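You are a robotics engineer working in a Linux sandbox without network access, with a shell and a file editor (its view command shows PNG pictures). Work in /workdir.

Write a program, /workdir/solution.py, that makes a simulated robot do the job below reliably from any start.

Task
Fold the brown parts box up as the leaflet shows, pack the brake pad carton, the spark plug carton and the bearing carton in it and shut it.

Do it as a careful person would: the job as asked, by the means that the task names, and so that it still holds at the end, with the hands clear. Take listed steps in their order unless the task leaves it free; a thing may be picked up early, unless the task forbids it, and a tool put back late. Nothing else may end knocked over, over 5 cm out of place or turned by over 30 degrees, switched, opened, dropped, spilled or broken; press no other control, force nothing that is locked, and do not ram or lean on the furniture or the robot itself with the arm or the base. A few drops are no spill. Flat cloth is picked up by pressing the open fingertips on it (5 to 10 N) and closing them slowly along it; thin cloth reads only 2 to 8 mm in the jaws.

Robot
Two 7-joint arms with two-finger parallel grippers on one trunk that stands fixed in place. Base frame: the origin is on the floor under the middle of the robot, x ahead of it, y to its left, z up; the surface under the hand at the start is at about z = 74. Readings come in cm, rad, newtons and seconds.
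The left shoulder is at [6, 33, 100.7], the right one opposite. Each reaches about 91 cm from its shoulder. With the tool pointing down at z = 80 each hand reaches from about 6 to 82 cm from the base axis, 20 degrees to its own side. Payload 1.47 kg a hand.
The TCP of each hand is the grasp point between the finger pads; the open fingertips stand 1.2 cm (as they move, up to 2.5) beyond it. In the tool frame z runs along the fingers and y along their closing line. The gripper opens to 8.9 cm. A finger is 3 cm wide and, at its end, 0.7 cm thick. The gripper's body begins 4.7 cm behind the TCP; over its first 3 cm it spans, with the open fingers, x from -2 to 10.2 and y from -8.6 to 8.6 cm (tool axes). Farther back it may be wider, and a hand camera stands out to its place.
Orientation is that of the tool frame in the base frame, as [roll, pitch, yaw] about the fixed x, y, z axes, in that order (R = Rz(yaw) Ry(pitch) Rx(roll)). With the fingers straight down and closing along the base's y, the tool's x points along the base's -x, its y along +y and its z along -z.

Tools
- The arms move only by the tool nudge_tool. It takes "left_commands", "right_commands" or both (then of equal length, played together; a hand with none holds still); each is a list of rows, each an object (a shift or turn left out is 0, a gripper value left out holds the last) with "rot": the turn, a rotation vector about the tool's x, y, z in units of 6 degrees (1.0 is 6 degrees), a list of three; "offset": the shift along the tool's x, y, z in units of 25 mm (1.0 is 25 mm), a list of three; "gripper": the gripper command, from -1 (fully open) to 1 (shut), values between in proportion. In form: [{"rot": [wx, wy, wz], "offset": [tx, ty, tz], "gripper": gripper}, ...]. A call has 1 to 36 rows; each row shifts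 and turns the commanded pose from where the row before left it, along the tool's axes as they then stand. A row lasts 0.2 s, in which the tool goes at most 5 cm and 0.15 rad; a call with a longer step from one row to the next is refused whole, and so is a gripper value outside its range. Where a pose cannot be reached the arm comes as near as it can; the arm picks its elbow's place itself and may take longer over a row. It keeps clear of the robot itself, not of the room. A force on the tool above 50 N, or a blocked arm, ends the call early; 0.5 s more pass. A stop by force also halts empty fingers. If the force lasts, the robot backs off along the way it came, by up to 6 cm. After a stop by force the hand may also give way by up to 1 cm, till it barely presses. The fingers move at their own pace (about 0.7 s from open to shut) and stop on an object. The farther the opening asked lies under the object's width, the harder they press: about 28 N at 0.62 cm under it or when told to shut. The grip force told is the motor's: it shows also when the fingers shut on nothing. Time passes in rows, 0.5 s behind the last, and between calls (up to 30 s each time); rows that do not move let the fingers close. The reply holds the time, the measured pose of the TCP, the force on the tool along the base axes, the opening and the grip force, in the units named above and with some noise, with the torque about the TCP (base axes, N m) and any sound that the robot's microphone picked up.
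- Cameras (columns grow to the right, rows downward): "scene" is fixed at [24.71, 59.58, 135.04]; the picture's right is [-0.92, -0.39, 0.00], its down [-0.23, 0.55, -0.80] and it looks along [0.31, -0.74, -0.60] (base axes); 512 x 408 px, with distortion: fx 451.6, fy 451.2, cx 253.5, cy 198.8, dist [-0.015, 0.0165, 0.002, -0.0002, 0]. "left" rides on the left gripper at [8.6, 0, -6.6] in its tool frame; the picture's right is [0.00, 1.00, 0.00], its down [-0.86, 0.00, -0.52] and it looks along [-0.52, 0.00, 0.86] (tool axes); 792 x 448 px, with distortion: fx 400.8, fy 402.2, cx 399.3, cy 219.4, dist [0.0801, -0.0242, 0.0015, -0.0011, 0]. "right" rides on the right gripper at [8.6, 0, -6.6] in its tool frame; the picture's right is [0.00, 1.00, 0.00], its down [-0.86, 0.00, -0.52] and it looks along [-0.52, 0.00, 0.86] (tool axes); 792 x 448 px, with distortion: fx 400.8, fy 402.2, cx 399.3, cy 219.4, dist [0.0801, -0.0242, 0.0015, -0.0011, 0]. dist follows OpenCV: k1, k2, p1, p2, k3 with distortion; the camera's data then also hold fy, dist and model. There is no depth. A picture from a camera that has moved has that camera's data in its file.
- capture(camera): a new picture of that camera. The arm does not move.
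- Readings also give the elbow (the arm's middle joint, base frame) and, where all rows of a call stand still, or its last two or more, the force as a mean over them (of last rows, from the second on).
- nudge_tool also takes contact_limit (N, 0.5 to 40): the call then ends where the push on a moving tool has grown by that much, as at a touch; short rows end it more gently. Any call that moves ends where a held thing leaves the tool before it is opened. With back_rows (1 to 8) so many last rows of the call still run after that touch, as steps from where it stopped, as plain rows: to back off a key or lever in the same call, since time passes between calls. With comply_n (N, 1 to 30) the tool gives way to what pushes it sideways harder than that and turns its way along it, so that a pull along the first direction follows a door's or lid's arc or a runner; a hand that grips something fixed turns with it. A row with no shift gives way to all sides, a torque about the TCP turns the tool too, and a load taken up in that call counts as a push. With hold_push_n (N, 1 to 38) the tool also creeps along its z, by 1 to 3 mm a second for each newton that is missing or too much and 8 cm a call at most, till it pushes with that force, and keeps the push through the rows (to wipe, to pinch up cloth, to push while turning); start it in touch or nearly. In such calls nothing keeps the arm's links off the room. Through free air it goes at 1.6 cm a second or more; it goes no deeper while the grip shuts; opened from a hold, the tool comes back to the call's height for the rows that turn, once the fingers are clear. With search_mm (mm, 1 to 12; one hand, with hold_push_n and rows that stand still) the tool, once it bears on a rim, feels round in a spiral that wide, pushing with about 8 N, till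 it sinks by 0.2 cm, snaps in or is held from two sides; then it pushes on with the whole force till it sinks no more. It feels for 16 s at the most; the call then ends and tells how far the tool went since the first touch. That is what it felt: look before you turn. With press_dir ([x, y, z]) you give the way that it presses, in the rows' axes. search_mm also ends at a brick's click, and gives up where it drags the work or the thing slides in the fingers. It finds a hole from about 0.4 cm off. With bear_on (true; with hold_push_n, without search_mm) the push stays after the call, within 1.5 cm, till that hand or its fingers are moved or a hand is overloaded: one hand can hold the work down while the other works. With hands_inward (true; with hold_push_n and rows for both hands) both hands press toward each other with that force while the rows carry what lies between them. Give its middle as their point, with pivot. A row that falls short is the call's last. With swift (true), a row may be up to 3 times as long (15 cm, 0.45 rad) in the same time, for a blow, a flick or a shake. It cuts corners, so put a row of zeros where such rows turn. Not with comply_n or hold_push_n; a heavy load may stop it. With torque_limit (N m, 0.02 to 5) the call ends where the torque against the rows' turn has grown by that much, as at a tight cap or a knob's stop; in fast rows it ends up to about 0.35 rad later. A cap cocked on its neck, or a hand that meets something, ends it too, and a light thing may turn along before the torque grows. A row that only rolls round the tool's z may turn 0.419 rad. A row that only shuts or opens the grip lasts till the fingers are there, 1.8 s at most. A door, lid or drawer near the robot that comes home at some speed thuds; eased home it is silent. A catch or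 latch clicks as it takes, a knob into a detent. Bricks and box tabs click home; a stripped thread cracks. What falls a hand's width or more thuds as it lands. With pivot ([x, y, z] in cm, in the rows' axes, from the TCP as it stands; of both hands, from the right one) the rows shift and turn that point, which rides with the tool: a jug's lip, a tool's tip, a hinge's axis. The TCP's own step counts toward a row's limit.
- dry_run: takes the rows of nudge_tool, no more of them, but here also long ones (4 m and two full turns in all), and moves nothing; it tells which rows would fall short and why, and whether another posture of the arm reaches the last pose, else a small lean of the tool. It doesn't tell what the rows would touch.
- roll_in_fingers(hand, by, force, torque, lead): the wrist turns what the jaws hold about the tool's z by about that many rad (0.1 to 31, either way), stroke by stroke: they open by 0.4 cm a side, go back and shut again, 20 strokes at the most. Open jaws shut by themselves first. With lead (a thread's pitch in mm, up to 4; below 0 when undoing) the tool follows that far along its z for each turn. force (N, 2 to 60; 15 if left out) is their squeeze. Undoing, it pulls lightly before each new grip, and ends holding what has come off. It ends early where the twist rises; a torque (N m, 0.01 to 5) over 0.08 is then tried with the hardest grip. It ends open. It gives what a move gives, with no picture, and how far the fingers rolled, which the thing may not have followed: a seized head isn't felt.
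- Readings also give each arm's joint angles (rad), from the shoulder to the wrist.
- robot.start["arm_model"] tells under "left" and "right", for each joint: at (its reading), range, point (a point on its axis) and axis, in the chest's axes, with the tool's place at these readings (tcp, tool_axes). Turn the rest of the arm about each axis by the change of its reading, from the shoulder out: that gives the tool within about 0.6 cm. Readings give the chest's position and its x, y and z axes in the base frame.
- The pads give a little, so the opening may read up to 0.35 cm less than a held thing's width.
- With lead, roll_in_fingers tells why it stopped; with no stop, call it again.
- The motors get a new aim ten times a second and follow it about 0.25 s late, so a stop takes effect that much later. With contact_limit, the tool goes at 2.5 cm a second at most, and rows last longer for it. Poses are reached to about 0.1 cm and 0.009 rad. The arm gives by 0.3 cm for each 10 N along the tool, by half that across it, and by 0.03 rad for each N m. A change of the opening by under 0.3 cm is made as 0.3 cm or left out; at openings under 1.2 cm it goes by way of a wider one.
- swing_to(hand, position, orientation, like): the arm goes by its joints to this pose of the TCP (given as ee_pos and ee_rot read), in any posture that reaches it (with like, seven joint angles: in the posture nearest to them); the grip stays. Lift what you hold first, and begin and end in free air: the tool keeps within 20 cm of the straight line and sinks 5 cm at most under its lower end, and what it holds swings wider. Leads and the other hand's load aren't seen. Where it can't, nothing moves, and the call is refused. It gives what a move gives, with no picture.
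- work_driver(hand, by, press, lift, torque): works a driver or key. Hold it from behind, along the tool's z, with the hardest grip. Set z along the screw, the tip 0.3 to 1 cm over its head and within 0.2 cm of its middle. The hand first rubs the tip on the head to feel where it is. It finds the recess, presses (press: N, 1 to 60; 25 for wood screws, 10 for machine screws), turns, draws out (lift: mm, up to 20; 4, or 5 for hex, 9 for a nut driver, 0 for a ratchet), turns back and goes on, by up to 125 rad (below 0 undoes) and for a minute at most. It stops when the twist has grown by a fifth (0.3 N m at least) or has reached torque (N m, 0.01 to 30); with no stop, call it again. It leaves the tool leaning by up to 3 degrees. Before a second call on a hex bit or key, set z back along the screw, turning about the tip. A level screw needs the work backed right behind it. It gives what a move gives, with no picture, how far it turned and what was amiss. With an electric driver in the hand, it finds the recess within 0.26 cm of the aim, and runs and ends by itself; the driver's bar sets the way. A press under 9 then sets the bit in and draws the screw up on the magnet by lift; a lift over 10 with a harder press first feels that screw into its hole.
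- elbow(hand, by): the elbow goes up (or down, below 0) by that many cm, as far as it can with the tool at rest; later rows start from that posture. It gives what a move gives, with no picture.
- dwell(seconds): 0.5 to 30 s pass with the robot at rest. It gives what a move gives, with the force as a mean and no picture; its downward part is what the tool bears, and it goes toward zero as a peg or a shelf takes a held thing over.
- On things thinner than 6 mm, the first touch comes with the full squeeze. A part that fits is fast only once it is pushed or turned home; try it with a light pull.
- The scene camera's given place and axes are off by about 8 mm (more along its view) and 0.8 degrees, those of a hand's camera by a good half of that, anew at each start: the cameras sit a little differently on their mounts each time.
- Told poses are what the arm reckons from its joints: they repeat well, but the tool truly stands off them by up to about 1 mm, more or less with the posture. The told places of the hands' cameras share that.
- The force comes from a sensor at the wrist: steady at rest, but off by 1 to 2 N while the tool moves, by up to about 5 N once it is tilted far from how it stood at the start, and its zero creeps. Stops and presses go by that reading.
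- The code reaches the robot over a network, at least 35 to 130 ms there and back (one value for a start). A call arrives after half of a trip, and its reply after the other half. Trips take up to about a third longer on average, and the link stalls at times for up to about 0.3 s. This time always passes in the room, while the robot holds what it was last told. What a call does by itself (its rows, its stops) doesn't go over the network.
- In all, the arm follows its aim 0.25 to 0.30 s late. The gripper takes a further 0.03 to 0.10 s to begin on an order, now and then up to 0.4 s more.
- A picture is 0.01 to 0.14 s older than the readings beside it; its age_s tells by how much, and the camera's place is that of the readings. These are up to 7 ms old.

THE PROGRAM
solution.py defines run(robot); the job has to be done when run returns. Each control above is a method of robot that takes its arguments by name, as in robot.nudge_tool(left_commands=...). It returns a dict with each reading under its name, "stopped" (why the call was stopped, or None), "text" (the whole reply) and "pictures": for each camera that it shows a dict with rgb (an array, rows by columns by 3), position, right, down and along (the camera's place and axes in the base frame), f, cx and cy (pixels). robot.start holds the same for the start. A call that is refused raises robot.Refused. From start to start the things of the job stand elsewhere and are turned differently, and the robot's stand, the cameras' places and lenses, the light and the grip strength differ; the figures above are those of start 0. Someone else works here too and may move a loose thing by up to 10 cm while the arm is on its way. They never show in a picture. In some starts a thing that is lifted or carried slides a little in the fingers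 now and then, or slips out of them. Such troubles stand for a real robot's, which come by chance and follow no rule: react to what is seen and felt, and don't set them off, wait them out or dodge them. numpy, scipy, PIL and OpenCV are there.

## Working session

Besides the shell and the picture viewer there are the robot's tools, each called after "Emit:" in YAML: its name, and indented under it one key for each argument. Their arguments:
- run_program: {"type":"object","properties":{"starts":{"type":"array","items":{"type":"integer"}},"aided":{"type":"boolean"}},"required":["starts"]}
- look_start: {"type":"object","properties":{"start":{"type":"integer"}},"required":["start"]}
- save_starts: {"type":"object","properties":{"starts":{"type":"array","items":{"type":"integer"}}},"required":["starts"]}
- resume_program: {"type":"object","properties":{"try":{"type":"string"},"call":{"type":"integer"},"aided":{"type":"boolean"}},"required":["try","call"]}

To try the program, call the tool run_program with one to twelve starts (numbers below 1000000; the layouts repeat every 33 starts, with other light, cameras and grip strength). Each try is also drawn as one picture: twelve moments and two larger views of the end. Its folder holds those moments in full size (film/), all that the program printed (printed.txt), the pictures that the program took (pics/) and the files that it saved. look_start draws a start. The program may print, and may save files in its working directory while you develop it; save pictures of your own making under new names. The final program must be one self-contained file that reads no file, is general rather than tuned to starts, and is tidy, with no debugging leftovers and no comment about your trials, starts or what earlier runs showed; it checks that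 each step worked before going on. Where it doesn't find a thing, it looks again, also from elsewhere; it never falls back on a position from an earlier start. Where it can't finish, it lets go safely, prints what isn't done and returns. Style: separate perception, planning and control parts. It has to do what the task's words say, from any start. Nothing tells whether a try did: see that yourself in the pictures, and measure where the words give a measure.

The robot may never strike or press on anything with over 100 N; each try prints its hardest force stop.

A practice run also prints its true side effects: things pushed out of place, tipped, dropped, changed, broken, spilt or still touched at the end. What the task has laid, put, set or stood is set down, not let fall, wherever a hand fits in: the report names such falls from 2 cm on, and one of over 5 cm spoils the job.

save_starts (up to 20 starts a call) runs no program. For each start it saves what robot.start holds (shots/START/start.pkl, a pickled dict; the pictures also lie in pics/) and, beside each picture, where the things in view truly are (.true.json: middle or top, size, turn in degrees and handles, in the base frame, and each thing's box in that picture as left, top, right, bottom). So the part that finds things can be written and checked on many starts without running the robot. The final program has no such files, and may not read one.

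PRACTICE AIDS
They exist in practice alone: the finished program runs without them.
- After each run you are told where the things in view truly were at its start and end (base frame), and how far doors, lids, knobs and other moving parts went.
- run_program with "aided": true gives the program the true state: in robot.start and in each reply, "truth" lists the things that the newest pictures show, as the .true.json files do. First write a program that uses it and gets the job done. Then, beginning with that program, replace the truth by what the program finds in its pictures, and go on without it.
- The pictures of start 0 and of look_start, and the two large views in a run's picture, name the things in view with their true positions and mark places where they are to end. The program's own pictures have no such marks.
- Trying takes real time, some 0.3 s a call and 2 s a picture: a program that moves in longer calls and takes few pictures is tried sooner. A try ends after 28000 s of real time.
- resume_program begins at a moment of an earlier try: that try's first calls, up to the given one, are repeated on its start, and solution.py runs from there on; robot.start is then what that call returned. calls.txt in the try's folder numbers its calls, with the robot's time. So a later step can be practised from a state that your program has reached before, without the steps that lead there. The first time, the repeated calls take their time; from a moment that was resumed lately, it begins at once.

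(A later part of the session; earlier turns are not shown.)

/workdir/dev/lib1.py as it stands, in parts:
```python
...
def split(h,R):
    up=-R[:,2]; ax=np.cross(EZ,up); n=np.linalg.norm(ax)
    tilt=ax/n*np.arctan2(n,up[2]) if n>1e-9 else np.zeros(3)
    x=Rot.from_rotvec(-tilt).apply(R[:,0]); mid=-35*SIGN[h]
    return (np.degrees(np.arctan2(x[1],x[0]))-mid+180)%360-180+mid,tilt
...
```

Emit:
run_program:
  starts: [20,21,22,23,24,25,26]
  aided: false

```text
start 20: the program ran to its end; ended at 688 s after 276 calls; force stops 0; side effects: none; picture: runs/056_start20/film.png
truly, at the start (base frame, cm): brown parts box middle [51.7, -10.4, 74.1], turned -116.0 degrees; brake pad carton middle [46.7, -32.0, 75.3], turned -30.0 degrees; brown parts box inside top [51.9, -10.5, 74.3], turned -116.0 degrees; spark plug carton middle [42.3, 16.1, 75.2], turned 105.0 degrees; bearing carton middle [51.2, 20.1, 75.0], turned -99.0 degrees; brown parts box right front ear middle [38.2, -16.5, 74.1], turned to -0.0 degrees (shut 90.0, open 0.0); brown parts box right side middle [46.8, -20.6, 74.1], turned to 0.0 degrees (shut 90.0, open 0.0); brown parts box front wall middle [43.3, -6.4, 74.1], turned to -0.0 degrees (shut 90.0, open 0.0); brown parts box wall top middle [41.1, -5.3, 74.1], turned to -0.0 degrees (shut 90.0, open 0.0); brown parts box right back ear middle [55.2, -24.6, 74.1], turned to 0.0 degrees (shut 90.0, open 0.0); brown parts box inner wall middle [38.9, -4.2, 74.1], turned to 0.0 degrees (shut 90.0, open 0.0); brown parts box left front ear middle [48.1, 3.9, 74.1], turned to -0.0 degrees (shut 90.0, open 0.0); brown parts box back wall middle [60.1, -14.5, 74.1], turned to -0.0 degrees (shut 90.0, open 0.0); brown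 parts box left side middle [56.7, -0.2, 74.1], turned to 0.0 degrees (shut 90.0, open 0.0); brown parts box right lid wing middle [63.8, -27.7, 74.1], turned to 0.0 degrees (shut 90.0, open 0.0); brown parts box lid middle [68.1, -18.3, 74.1], turned to 0.0 degrees (shut 90.0, open 0.0)
truly, at the end (base frame, cm): brown parts box middle [39.8, 0.4, 74.1], turned -92.0 degrees; brown parts box right lid wing middle [40.0, -8.4, 76.8], turned to 88.6 degrees (shut 90.0, open 0.0); brown parts box left lid wing middle [40.6, 9.1, 76.8], turned to 89.2 degrees (shut 90.0, open 0.0); brown parts box right side middle [39.5, -8.8, 76.3], turned to 89.5 degrees (shut 90.0, open 0.0); brown parts box left side middle [40.2, 9.5, 76.3], turned to 90.6 degrees (shut 90.0, open 0.0); brown parts box lid middle [40.6, 0.4, 78.4], turned to 93.5 degrees (shut 90.0, open 0.0); brown parts box back wall middle [47.1, 0.1, 76.3], turned to 87.1 degrees (shut 90.0, open 0.0); brown parts box wall top middle [33.0, 0.6, 78.5], turned to 81.8 degrees (shut 90.0, open 0.0); brown parts box lid flap middle [33.8, 0.6, 76.6], turned to 86.0 degrees (shut 90.0, open 0.0); brown parts box inner wall middle [33.4, 0.6, 76.4], turned to 97.2 degrees (shut 90.0, open 0.0); brown parts box front wall middle [32.7, 0.7, 76.3], turned to 89.4 degrees (shut 90.0, open 0.0)
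truly, parts that move: brown parts box right front ear turns from 90 (shut) to 0 (open) degrees: -0 at the start, -56 to 147 on the way, 89.5 at the end; brown parts box right side turns from 90 (shut) to 0 (open) degrees: 0 at the start, 0 to 154.8 on the way, 89.5 at the end; brown parts box front wall turns from 90 (shut) to 0 (open) degrees: -0 at the start, -0 to 90.7 on the way, 89.4 at the end; brown parts box wall top turns from 90 (shut) to 0 (open) degrees: -0 at the start, -0 to 98.5 on the way, 81.8 at the end; brown parts box right back ear turns from 90 (shut) to 0 (open) degrees: 0 at the start, -56 to 172.1 on the way, 89.3 at the end; brown parts box inner wall turns from 90 (shut) to 0 (open) degrees: 0 at the start, 0 to 109.8 on the way, 97.2 at the end; brown parts box left front ear turns from 90 (shut) to 0 (open) degrees: -0 at the start, -53.9 to 149.2 on the way, 89.6 at the end; brown parts box back wall turns from 90 (shut) to 0 (open) degrees: -0 at the start, -0.2 to 90.7 on the way, 87.1 at the end
The box is folded, packed and shut.

start 21: the program ran to its end; ended at 685 s after 272 calls; force stops 0; side effects: none; picture: runs/056_start21/film.png
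truly, at the start (base frame, cm): brown parts box middle [59.5, -5.0, 74.1], turned -81.0 degrees; brake pad carton middle [61.8, -31.6, 75.3], turned -146.0 degrees; brown parts box inside top [59.7, -4.9, 74.3], turned -81.0 degrees; spark plug carton middle [60.0, 17.3, 75.2], turned 90.0 degrees; bearing carton middle [67.9, 22.9, 75.0], turned -90.0 degrees; brown parts box right front ear middle [51.9, -17.6, 74.1], turned to -0.0 degrees (shut 90.0, open 0.0); brown parts box inner wall middle [45.4, -7.2, 74.1], turned to -0.0 degrees (shut 90.0, open 0.0); brown parts box wall top middle [47.8, -6.8, 74.1], turned to -0.0 degrees (shut 90.0, open 0.0); brown parts box front wall middle [50.3, -6.4, 74.1], turned to -0.0 degrees (shut 90.0, open 0.0); brown parts box right side middle [61.3, -16.1, 74.1], turned to 0.0 degrees (shut 90.0, open 0.0); brown parts box right back ear middle [70.4, -14.6, 74.1], turned to 0.0 degrees (shut 90.0, open 0.0); brown parts box left front ear middle [48.3, 4.7, 74.1], turned to -0.0 degrees (shut 90.0, open 0.0); brown parts box back wall middle [68.7, -3.5, 74.1], turned to -0.0 degrees (shut 90.0, open 0.0); brown parts box left side middle [57.7, 6.2, 74.1], turned to 0.0 degrees (shut 90.0, open 0.0); brown parts box right lid wing middle [79.3, -12.2, 74.1], turned to 0.0 degrees (shut 90.0, open 0.0); brown parts box left back ear middle [66.9, 7.7, 74.1], turned to 0.0 degrees (shut 90.0, open 0.0)
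truly, at the end (base frame, cm): brown parts box middle [51.4, -0.3, 74.1], turned -91.0 degrees; brown parts box right lid wing middle [51.7, -9.1, 76.8], turned to 87.4 degrees (shut 90.0, open 0.0); brown parts box left lid wing middle [51.9, 8.5, 76.8], turned to 87.5 degrees (shut 90.0, open 0.0); brown parts box right side middle [51.3, -9.5, 76.3], turned to 89.3 degrees (shut 90.0, open 0.0); brown parts box left side middle [51.5, 8.9, 76.3], turned to 89.9 degrees (shut 90.0, open 0.0); brown parts box right back ear middle [58.1, -7.1, 76.3], turned to 91.3 degrees (shut 90.0, open 0.0); brown parts box lid middle [52.0, -0.3, 78.4], turned to 93.1 degrees (shut 90.0, open 0.0); brown parts box back wall middle [58.6, -0.4, 76.3], turned to 87.4 degrees (shut 90.0, open 0.0); brown parts box wall top middle [44.5, -0.2, 78.5], turned to 81.3 degrees (shut 90.0, open 0.0); brown parts box lid flap middle [45.3, -0.2, 76.6], turned to 86.5 degrees (shut 90.0, open 0.0); brown parts box inner wall middle [44.9, -0.2, 76.4], turned to 97.6 degrees (shut 90.0, open 0.0); brown parts box front wall middle [44.2, -0.2, 76.3], turned to 89.4 degrees (shut 90.0, open 0.0)
truly, parts that move: brown parts box right front ear turns from 90 (shut) to 0 (open) degrees: -0 at the start, -38.7 to 148.9 on the way, 89.5 at the end; brown parts box inner wall turns from 90 (shut) to 0 (open) degrees: -0 at the start, -0 to 109.3 on the way, 97.6 at the end; brown parts box wall top turns from 90 (shut) to 0 (open) degrees: -0 at the start, -0 to 98.3 on the way, 81.3 at the end; brown parts box front wall turns from 90 (shut) to 0 (open) degrees: -0 at the start, -0 to 90.6 on the way, 89.4 at the end; brown parts box right side turns from 90 (shut) to 0 (open) degrees: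 0 at the start, 0 to 149.9 on the way, 89.3 at the end; brown parts box right back ear turns from 90 (shut) to 0 (open) degrees: 0 at the start, -38.7 to 172.1 on the way, 91.3 at the end; brown parts box left front ear turns from 90 (shut) to 0 (open) degrees: -0 at the start, -50.4 to 148.2 on the way, 89.5 at the end; brown parts box back wall turns from 90 (shut) to 0 (open) degrees: -0 at the start, -0.2 to 90.7 on the way, 87.4 at the end
Setback: the spark plug carton is not between the fingers.
The box is folded, packed and shut.

start 22: the program ran to its end; ended at 654 s after 256 calls; force stops 0; side effects: none; picture: runs/056_start22/film.png
truly, at the start (base frame, cm): brown parts box middle [47.9, 1.2, 74.1], turned -141.0 degrees; brake pad carton middle [44.5, -27.8, 75.3], turned 71.0 degrees; brown parts box inside top [48.0, 1.1, 74.3], turned -141.0 degrees; spark plug carton middle [37.4, 22.4, 75.2], turned 28.0 degrees; bearing carton middle [47.4, 30.5, 75.0], turned -114.0 degrees; brown parts box inner wall middle [38.9, 12.3, 74.1], turned to 0.0 degrees (shut 90.0, open 0.0); brown parts box wall top middle [40.4, 10.4, 74.1], turned to -0.0 degrees (shut 90.0, open 0.0); brown parts box left front ear middle [50.7, 15.7, 74.1], turned to -0.0 degrees (shut 90.0, open 0.0); brown parts box front wall middle [42.0, 8.4, 74.1], turned to -0.0 degrees (shut 90.0, open 0.0); brown parts box right back ear middle [45.0, -13.1, 74.1], turned to 0.0 degrees (shut 90.0, open 0.0); brown parts box right lid wing middle [51.5, -19.6, 74.1], turned to 0.0 degrees (shut 90.0, open 0.0); brown parts box right side middle [39.1, -5.9, 74.1], turned to 0.0 degrees (shut 90.0, open 0.0); brown parts box left side middle [56.7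, 8.3, 74.1], turned to 0.0 degrees (shut 90.0, open 0.0); brown parts box right front ear middle [33.1, 1.5, 74.1], turned to -0.0 degrees (shut 90.0, open 0.0); brown parts box back wall middle [53.8, -6.0, 74.1], turned to -0.0 degrees (shut 90.0, open 0.0); brown parts box lid middle [59.3, -12.9, 74.1], turned to 0.0 degrees (shut 90.0, open 0.0)
truly, at the end (base frame, cm): brown parts box middle [39.1, -0.1, 74.1], turned -89.0 degrees; brown parts box right lid wing middle [39.7, -8.9, 76.7], turned to 89.0 degrees (shut 90.0, open 0.0); brown parts box left lid wing middle [39.4, 8.6, 76.7], turned to 89.6 degrees (shut 90.0, open 0.0); brown parts box right side middle [39.3, -9.3, 76.3], turned to 89.6 degrees (shut 90.0, open 0.0); brown parts box left side middle [38.9, 9.0, 76.3], turned to 90.0 degrees (shut 90.0, open 0.0); brown parts box lid middle [39.8, -0.1, 78.3], turned to 93.8 degrees (shut 90.0, open 0.0); brown parts box back wall middle [46.4, 0.0, 76.3], turned to 87.2 degrees (shut 90.0, open 0.0); brown parts box wall top middle [32.2, -0.3, 78.5], turned to 84.6 degrees (shut 90.0, open 0.0); brown parts box lid flap middle [33.1, -0.3, 76.5], turned to 85.7 degrees (shut 90.0, open 0.0); brown parts box inner wall middle [32.6, -0.3, 76.4], turned to 94.5 degrees (shut 90.0, open 0.0); brown parts box front wall middle [31.9, -0.3, 76.3], turned to 89.3 degrees (shut 90.0, open 0.0)
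truly, parts that move: brown parts box inner wall turns from 90 (shut) to 0 (open) degrees: 0 at the start, 0 to 109.2 on the way, 94.5 at the end; brown parts box wall top turns from 90 (shut) to 0 (open) degrees: -0 at the start, -0 to 98.4 on the way, 84.6 at the end; brown parts box left front ear turns from 90 (shut) to 0 (open) degrees: -0 at the start, -71.4 to 148.3 on the way, 89.5 at the end; brown parts box front wall turns from 90 (shut) to 0 (open) degrees: -0 at the start, -0 to 90.7 on the way, 89.3 at the end; brown parts box right back ear turns from 90 (shut) to 0 (open) degrees: 0 at the start, -61 to 172.1 on the way, 90.1 at the end; brown parts box right lid wing turns from 90 (shut) to 0 (open) degrees: 0 at the start, 0 to 165.7 on the way, 89 at the end; brown parts box right side turns from 90 (shut) to 0 (open) degrees: 0 at the start, 0 to 156.1 on the way, 89.6 at the end; brown parts box left side turns from 90 (shut) to 0 (open) degrees: 0 at the start, 0 to 159.1 on the way, 90 at the end
The box is folded, packed and shut.

start 23: the program ran to its end; ended at 647 s after 254 calls; force stops 0; side effects: none; picture: runs/056_start23/film.png
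truly, at the start (base frame, cm): brown parts box middle [48.0, 4.7, 74.1], turned -119.0 degrees; brake pad carton middle [48.8, -23.9, 75.3], turned 15.0 degrees; brown parts box inside top [48.2, 4.6, 74.3], turned -119.0 degrees; spark plug carton middle [44.0, 29.7, 75.2], turned 133.0 degrees; bearing carton middle [55.0, 27.0, 75.0], turned -92.0 degrees; brown parts box right back ear middle [50.6, -9.7, 74.1], turned to 0.0 degrees (shut 90.0, open 0.0); brown parts box right side middle [42.5, -5.2, 74.1], turned to 0.0 degrees (shut 90.0, open 0.0); brown parts box right lid wing middle [59.1, -13.3, 74.1], turned to 0.0 degrees (shut 90.0, open 0.0); brown parts box back wall middle [56.2, 0.2, 74.1], turned to -0.0 degrees (shut 90.0, open 0.0); brown parts box left front ear middle [45.2, 19.2, 74.1], turned to -0.0 degrees (shut 90.0, open 0.0); brown parts box lid middle [63.8, -4.1, 74.1], turned to 0.0 degrees (shut 90.0, open 0.0); brown parts box inner wall middle [35.6, 11.7, 74.1], turned to 0.0 degrees (shut 90.0, open 0.0); brown parts box wall top middle [37.7, 10.5, 74.1], turned to -0.0 degrees (shut 90.0, open 0.0); brown parts box front wall middle [39.9, 9.3, 74.1], turned to -0.0 degrees (shut 90.0, open 0.0); brown parts box right front ear middle [34.2, -0.5, 74.1], turned to -0.0 degrees (shut 90.0, open 0.0); brown parts box left side middle [53.5, 14.6, 74.1], turned to 0.0 degrees (shut 90.0, open 0.0)
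truly, at the end (base frame, cm): brown parts box middle [40.2, 0.5, 74.1], turned -90.0 degrees; brown parts box right lid wing middle [40.7, -8.3, 76.8], turned to 89.4 degrees (shut 90.0, open 0.0); brown parts box left lid wing middle [40.6, 9.2, 76.8], turned to 89.1 degrees (shut 90.0, open 0.0); brown parts box right side middle [40.3, -8.7, 76.3], turned to 89.5 degrees (shut 90.0, open 0.0); brown parts box right back ear middle [47.1, -6.2, 76.3], turned to 90.0 degrees (shut 90.0, open 0.0); brown parts box left side middle [40.2, 9.6, 76.3], turned to 90.0 degrees (shut 90.0, open 0.0); brown parts box lid middle [40.9, 0.5, 78.4], turned to 93.0 degrees (shut 90.0, open 0.0); brown parts box back wall middle [47.5, 0.5, 76.3], turned to 87.1 degrees (shut 90.0, open 0.0); brown parts box wall top middle [33.4, 0.4, 78.5], turned to 81.4 degrees (shut 90.0, open 0.0); brown parts box lid flap middle [34.2, 0.4, 76.7], turned to 86.5 degrees (shut 90.0, open 0.0); brown parts box inner wall middle [33.8, 0.4, 76.4], turned to 97.6 degrees (shut 90.0, open 0.0); brown parts box front wall middle [33.0, 0.4, 76.3], turned to 89.4 degrees (shut 90.0, open 0.0)
truly, parts that move: brown parts box right back ear turns from 90 (shut) to 0 (open) degrees: 0 at the start, -60.1 to 172.1 on the way, 90 at the end; brown parts box right side turns from 90 (shut) to 0 (open) degrees: 0 at the start, 0 to 156 on the way, 89.5 at the end; brown parts box right lid wing turns from 90 (shut) to 0 (open) degrees: 0 at the start, 0 to 165.8 on the way, 89.4 at the end; brown parts box back wall turns from 90 (shut) to 0 (open) degrees: -0 at the start, -0.6 to 90.7 on the way, 87.1 at the end; brown parts box left front ear turns from 90 (shut) to 0 (open) degrees: -0 at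 the start, -68.9 to 149.9 on the way, 89.5 at the end; brown parts box lid turns from 90 (shut) to 0 (open) degrees: 0 at the start, -0.2 to 93 on the way, 93 at the end; brown parts box inner wall turns from 90 (shut) to 0 (open) degrees: 0 at the start, 0 to 109 on the way, 97.6 at the end; brown parts box wall top turns from 90 (shut) to 0 (open) degrees: -0 at the start, -0 to 98.4 on the way, 81.4 at the end
Setback: it slipped out of the right hand.
The box is folded, packed and shut.

start 24: the program ran to its end; ended at 644 s after 247 calls; force stops 0; side effects: none; picture: runs/056_start24/film.png
truly, at the start (base frame, cm): brown parts box middle [54.6, -3.1, 74.1], turned -71.0 degrees; brake pad carton middle [58.2, -25.0, 75.3], turned -119.0 degrees; brown parts box inside top [54.7, -3.0, 74.3], turned -71.0 degrees; spark plug carton middle [54.3, 27.0, 75.2], turned -60.0 degrees; bearing carton middle [64.3, 23.1, 75.0], turned -85.0 degrees; brown parts box left side middle [51.0, 7.7, 74.1], turned to 0.0 degrees (shut 90.0, open 0.0); brown parts box left front ear middle [41.9, 4.6, 74.1], turned to -0.0 degrees (shut 90.0, open 0.0); brown parts box left back ear middle [59.8, 10.6, 74.1], turned to 0.0 degrees (shut 90.0, open 0.0); brown parts box right front ear middle [49.2, -16.8, 74.1], turned to -0.0 degrees (shut 90.0, open 0.0); brown parts box inner wall middle [41.1, -7.6, 74.1], turned to -0.0 degrees (shut 90.0, open 0.0); brown parts box wall top middle [43.4, -6.8, 74.1], turned to -0.0 degrees (shut 90.0, open 0.0); brown parts box front wall middle [45.7, -6.0, 74.1], turned to -0.0 degrees (shut 90.0, open 0.0); brown parts box right side middle [58.2, -13.8, 74.1], turned to 0.0 degrees (shut 90.0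, open 0.0); brown parts box left lid wing middle [68.7, 12.6, 74.1], turned to 0.0 degrees (shut 90.0, open 0.0); brown parts box back wall middle [63.4, -0.1, 74.1], turned to -0.0 degrees (shut 90.0, open 0.0); brown parts box right back ear middle [67.0, -10.8, 74.1], turned to 0.0 degrees (shut 90.0, open 0.0)
truly, at the end (base frame, cm): brown parts box middle [47.8, 0.1, 74.1], turned -91.0 degrees; brown parts box right lid wing middle [48.0, -8.7, 76.9], turned to 87.6 degrees (shut 90.0, open 0.0); brown parts box left lid wing middle [48.4, 8.8, 76.9], turned to 88.8 degrees (shut 90.0, open 0.0); brown parts box right side middle [47.6, -9.1, 76.3], turned to 89.6 degrees (shut 90.0, open 0.0); brown parts box left side middle [48.0, 9.2, 76.3], turned to 89.9 degrees (shut 90.0, open 0.0); brown parts box lid middle [48.5, 0.1, 78.5], turned to 92.6 degrees (shut 90.0, open 0.0); brown parts box back wall middle [55.1, -0.1, 76.3], turned to 87.1 degrees (shut 90.0, open 0.0); brown parts box wall top middle [40.9, 0.2, 78.5], turned to 81.1 degrees (shut 90.0, open 0.0); brown parts box lid flap middle [41.8, 0.2, 76.8], turned to 86.9 degrees (shut 90.0, open 0.0); brown parts box inner wall middle [41.3, 0.2, 76.4], turned to 97.8 degrees (shut 90.0, open 0.0); brown parts box front wall middle [40.6, 0.2, 76.3], turned to 89.4 degrees (shut 90.0, open 0.0)
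truly, parts that move: brown parts box left side turns from 90 (shut) to 0 (open) degrees: 0 at the start, 0 to 155.7 on the way, 89.9 at the end; brown parts box left front ear turns from 90 (shut) to 0 (open) degrees: -0 at the start, -58.7 to 149.7 on the way, 89.5 at the end; brown parts box left back ear turns from 90 (shut) to 0 (open) degrees: 0 at the start, -58.7 to 172.1 on the way, 90.4 at the end; brown parts box right front ear turns from 90 (shut) to 0 (open) degrees: -0 at the start, -45.8 to 148.3 on the way, 89.5 at the end; brown parts box inner wall turns from 90 (shut) to 0 (open) degrees: -0 at the start, -0 to 109.4 on the way, 97.8 at the end; brown parts box wall top turns from 90 (shut) to 0 (open) degrees: -0 at the start, -0 to 98.3 on the way, 81.1 at the end; brown parts box front wall turns from 90 (shut) to 0 (open) degrees: -0 at the start, -0 to 90.7 on the way, 89.4 at the end; brown parts box right side turns from 90 (shut) to 0 (open) degrees: 0 at the start, 0 to 151.9 on the way, 89.6 at the end
The box is folded, packed and shut.

start 25: the program ran to its end; ended at 641 s after 248 calls; force stops 0; side effects: none; picture: runs/056_start25/film.png
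truly, at the start (base frame, cm): brown parts box middle [40.6, 4.8, 74.1], turned -109.0 degrees; brake pad carton middle [39.9, -28.2, 75.3], turned -18.0 degrees; brown parts box inside top [40.8, 4.8, 74.3], turned -109.0 degrees; spark plug carton middle [39.9, 24.0, 75.2], turned 72.0 degrees; bearing carton middle [48.4, 24.6, 75.0], turned -120.0 degrees; brown parts box right back ear middle [45.6, -8.9, 74.1], turned to 0.0 degrees (shut 90.0, open 0.0); brown parts box right side middle [36.9, -5.9, 74.1], turned to 0.0 degrees (shut 90.0, open 0.0); brown parts box right lid wing middle [54.6, -11.0, 74.1], turned to 0.0 degrees (shut 90.0, open 0.0); brown parts box back wall middle [49.4, 1.8, 74.1], turned to -0.0 degrees (shut 90.0, open 0.0); brown parts box lid middle [57.7, -1.1, 74.1], turned to -0.0 degrees (shut 90.0, open 0.0); brown parts box right front ear middle [27.9, -2.7, 74.1], turned to -0.0 degrees (shut 90.0, open 0.0); brown parts box left side middle [44.3, 15.5, 74.1], turned to 0.0 degrees (shut 90.0, open 0.0); brown parts box left back ear middle [53.0, 12.4, 74.1], turned to 0.0 degrees (shut 90.0, open 0.0); brown parts box left front ear middle [35.3, 18.6, 74.1], turned to -0.0 degrees (shut 90.0, open 0.0); brown parts box lid flap middle [65.6, -3.9, 74.1], turned to 0.0 degrees (shut 90.0, open 0.0); brown parts box front wall middle [31.8, 7.9, 74.1], turned to -0.0 degrees (shut 90.0, open 0.0)
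truly, at the end (base frame, cm): brown parts box middle [38.7, 0.2, 74.1], turned -89.0 degrees; brown parts box right lid wing middle [39.3, -8.5, 76.8], turned to 89.3 degrees (shut 90.0, open 0.0); brown parts box left lid wing middle [39.0, 8.9, 76.8], turned to 89.4 degrees (shut 90.0, open 0.0); brown parts box right side middle [38.9, -9.0, 76.3], turned to 89.9 degrees (shut 90.0, open 0.0); brown parts box left side middle [38.6, 9.3, 76.3], turned to 90.0 degrees (shut 90.0, open 0.0); brown parts box lid middle [39.4, 0.2, 78.4], turned to 93.0 degrees (shut 90.0, open 0.0); brown parts box back wall middle [46.0, 0.3, 76.3], turned to 87.2 degrees (shut 90.0, open 0.0); brown parts box wall top middle [31.9, 0.1, 78.5], turned to 81.1 degrees (shut 90.0, open 0.0); brown parts box lid flap middle [32.7, 0.1, 76.7], turned to 86.5 degrees (shut 90.0, open 0.0); brown parts box inner wall middle [32.3, 0.1, 76.4], turned to 97.9 degrees (shut 90.0, open 0.0); brown parts box front wall middle [31.6, 0.1, 76.3], turned to 89.4 degrees (shut 90.0, open 0.0); box leaflet middle [85.9, -12.7, 87.3], turned -99.0 degrees
truly, parts that move: brown parts box right back ear turns from 90 (shut) to 0 (open) degrees: 0 at the start, -65.3 to 172.1 on the way, 90.4 at the end; brown parts box right side turns from 90 (shut) to 0 (open) degrees: 0 at the start, 0 to 157.6 on the way, 89.9 at the end; brown parts box right lid wing turns from 90 (shut) to 0 (open) degrees: 0 at the start, 0 to 166.4 on the way, 89.3 at the end; brown parts box back wall turns from 90 (shut) to 0 (open) degrees: -0 at the start, -0.2 to 90.7 on the way, 87.2 at the end; brown parts box lid turns from 90 (shut) to 0 (open) degrees: -0 at the start, -0.2 to 93 on the way, 93 at the end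; brown parts box right front ear turns from 90 (shut) to 0 (open) degrees: -0 at the start, -65.3 to 148.1 on the way, 89.5 at the end; brown parts box left side turns from 90 (shut) to 0 (open) degrees: 0 at the start, 0 to 158.1 on the way, 90 at the end; brown parts box left back ear turns from 90 (shut) to 0 (open) degrees: 0 at the start, -67 to 172.1 on the way, 90.5 at the end
The box is folded, packed and shut.

start 26: the program ran to its end; ended at 718 s after 294 calls; force stops 0; side effects: none; picture: runs/056_start26/film.png
truly, at the start (base frame, cm): brown parts box middle [44.9, -6.6, 74.1], turned -106.0 degrees; brake pad carton middle [46.4, -37.8, 75.3], turned 136.0 degrees; brown parts box inside top [45.0, -6.6, 74.3], turned -106.0 degrees; spark plug carton middle [44.3, 18.5, 75.2], turned -90.0 degrees; bearing carton middle [54.1, 19.4, 75.0], turned -99.0 degrees; brown parts box right back ear middle [50.6, -20.0, 74.1], turned to 0.0 degrees (shut 90.0, open 0.0); brown parts box right lid wing middle [59.7, -21.6, 74.1], turned to 0.0 degrees (shut 90.0, open 0.0); brown parts box right side middle [41.7, -17.5, 74.1], turned to 0.0 degrees (shut 90.0, open 0.0); brown parts box left front ear middle [38.8, 6.9, 74.1], turned to -0.0 degrees (shut 90.0, open 0.0); brown parts box left side middle [48.0, 4.3, 74.1], turned to 0.0 degrees (shut 90.0, open 0.0); brown parts box back wall middle [53.8, -9.2, 74.1], turned to -0.0 degrees (shut 90.0, open 0.0); brown parts box left back ear middle [56.9, 1.7, 74.1], turned to 0.0 degrees (shut 90.0, open 0.0); brown parts box lid middle [62.3, -11.6, 74.1], turned to 0.0 degrees (shut 90.0, open 0.0); brown parts box right front ear middle [32.6, -14.8, 74.1], turned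 to -0.0 degrees (shut 90.0, open 0.0); brown parts box front wall middle [35.9, -4.0, 74.1], turned to -0.0 degrees (shut 90.0, open 0.0); brown parts box wall top middle [33.5, -3.4, 74.1], turned to -0.0 degrees (shut 90.0, open 0.0)
truly, at the end (base frame, cm): brown parts box middle [40.6, 0.2, 74.1], turned -90.0 degrees; brown parts box right lid wing middle [41.1, -8.6, 76.8], turned to 89.1 degrees (shut 90.0, open 0.0); brown parts box left lid wing middle [41.0, 8.9, 76.8], turned to 88.9 degrees (shut 90.0, open 0.0); brown parts box right side middle [40.7, -9.0, 76.3], turned to 89.5 degrees (shut 90.0, open 0.0); brown parts box left side middle [40.5, 9.3, 76.3], turned to 89.6 degrees (shut 90.0, open 0.0); brown parts box lid middle [41.3, 0.2, 78.4], turned to 93.1 degrees (shut 90.0, open 0.0); brown parts box back wall middle [47.9, 0.2, 76.3], turned to 87.1 degrees (shut 90.0, open 0.0); brown parts box wall top middle [33.8, 0.1, 78.5], turned to 82.2 degrees (shut 90.0, open 0.0); brown parts box lid flap middle [34.6, 0.1, 76.7], turned to 86.4 degrees (shut 90.0, open 0.0); brown parts box inner wall middle [34.1, 0.1, 76.4], turned to 96.7 degrees (shut 90.0, open 0.0); brown parts box front wall middle [33.4, 0.1, 76.3], turned to 89.4 degrees (shut 90.0, open 0.0)
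truly, parts that move: brown parts box right back ear turns from 90 (shut) to 0 (open) degrees: 0 at the start, -64.1 to 172.1 on the way, 89.8 at the end; brown parts box right lid wing turns from 90 (shut) to 0 (open) degrees: 0 at the start, 0 to 166 on the way, 89.1 at the end; brown parts box right side turns from 90 (shut) to 0 (open) degrees: 0 at the start, 0 to 157.2 on the way, 89.5 at the end; brown parts box left front ear turns from 90 (shut) to 0 (open) degrees: -0 at the start, -46.4 to 148.6 on the way, 89.5 at the end; brown parts box left side turns from 90 (shut) to 0 (open) degrees: 0 at the start, 0 to 152.1 on the way, 89.6 at the end; brown parts box back wall turns from 90 (shut) to 0 (open) degrees: -0 at the start, -0.3 to 90.7 on the way, 87.1 at the end; brown parts box left back ear turns from 90 (shut) to 0 (open) degrees: 0 at the start, -46.3 to 172.1 on the way, 89.8 at the end; brown parts box lid turns from 90 (shut) to 0 (open) degrees: 0 at the start, -0.2 to 93.1 on the way, 93.1 at the end
Setback: it slipped out of the right hand.
Setback: the fingers met something above the brake pad carton.
The box is folded, packed and shut.
```

```bash
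cd /workdir; cat > dev/sheet.py <<'E'
import sys,glob,cv2,numpy as np,re
runs=sorted(glob.glob('/workdir/runs/%s*'%sys.argv[1]),key=lambda r:int(r.split('start')[1]))
tiles=[]
for r in runs:
    P=sorted(glob.glob(r+'/pics/*.png'))
    right=[p for p in P if 'right' in p][-1]; left=[p for p in P if 'left' in p][-1]
    a,b=(cv2.resize(cv2.imread(p),(330,187),interpolation=cv2.INTER_AREA) for p in (right,left))
    cv2.putText(a,r.split('_')[1],(4,16),0,0.55,(0,255,255),2); tiles.append(np.hstack([a,b]))
while len(tiles)%2: tiles.append(0*tiles[0])
cv2.imwrite('/tmp/sheet.png',np.vstack([np.hstack(tiles[i:i+2]) for i in range(0,len(tiles),2)]))
E
python3 dev/sheet.py 056; ls runs/056_start21/pics | grep png | tr '\n' ' '; echo; ls runs/056_start26/pics | grep png | tr '\n' ' '
```

```text
000_left.png 000_right.png 000_scene.png 005_left.png 006_right.png 010_left.png 011_right.png 014_left.png 016_left.png 026_left.png 031_left.png 040_left.png 045_left.png 061_left.png 065_right.png 072_right.png 076_right.png 089_right.png 100_right.png 107_left.png 118_left.png 124_left.png 128_right.png 131_left.png 143_left.png 161_left.png 165_right.png 174_right.png 190_right.png 196_left.png 211_left.png 218_right.png 230_right.png 234_right.png 238_right.png 240_right.png 241_left.png 248_right.png 249_left.png 253_left.png 257_left.png 259_left.png 260_right.png 267_left.png 269_left.png 270_right.png 272_left.png 277_left.png 279_left.png 280_right.png 287_left.png 288_right.png 292_right.png 295_left.png 297_left.png 299_right.png 304_left.png 316_left.png 
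000_left.png 000_right.png 000_scene.png 005_left.png 006_right.png 010_left.png 011_right.png 014_left.png 019_left.png 028_left.png 030_left.png 035_left.png 044_left.png 047_left.png 049_left.png 053_right.png 067_right.png 071_left.png 078_left.png 081_left.png 095_left.png 106_left.png 113_right.png 124_right.png 130_right.png 134_left.png 137_right.png 149_right.png 167_right.png 171_left.png 180_left.png 194_left.png 200_right.png 214_right.png 221_left.png 232_left.png 236_right.png 240_right.png 245_right.png 246_left.png 252_right.png 253_left.png 258_right.png 260_left.png 267_right.png 268_left.png 271_left.png 276_left.png 278_left.png 279_right.png 286_left.png 288_left.png 290_left.png 291_right.png 293_left.png 298_left.png 300_left.png 301_right.png 308_left.png 309_right.png 312_right.png 316_left.png 318_left.png 320_left.png 322_right.png 327_left.png 339_left.png 
```

View /tmp/sheet.png

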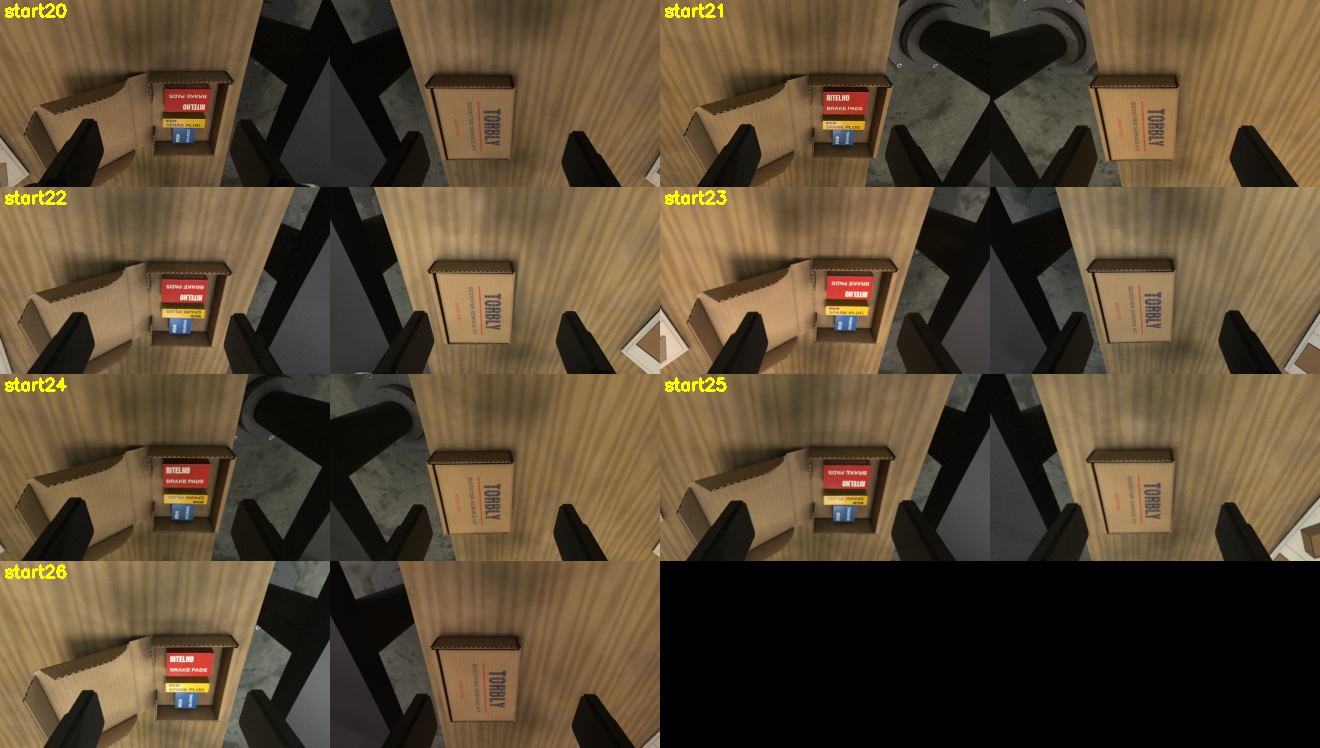

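```bash
cd /workdir; cat > dev/tiles.py <<'E'
import sys,glob,cv2,numpy as np
T=[]
for a in sys.argv[1:]:
    run,ns=a.split(':')
    for n in ns.split(','):
        p=glob.glob('/workdir/runs/%s/pics/%03d_*.png'%(run,int(n)))[0]; im=cv2.resize(cv2.imread(p),(330,187),interpolation=cv2.INTER_AREA)
        cv2.putText(im,run[-2:]+' '+p.split('/')[-1][:-4],(4,16),0,0.55,(0,255,255),2); T.append(im)
while len(T)%4: T.append(0*T[0])
cv2.imwrite('/tmp/tiles.png',np.vstack([np.hstack(T[i:i+4]) for i in range(0,len(T),4)]))
E
python3 dev/tiles.py 056_start21:10,14,16,26,31,253,257,259 056_start26:240,245,246,252,253,258,260,267
```

```text
(no output)
```

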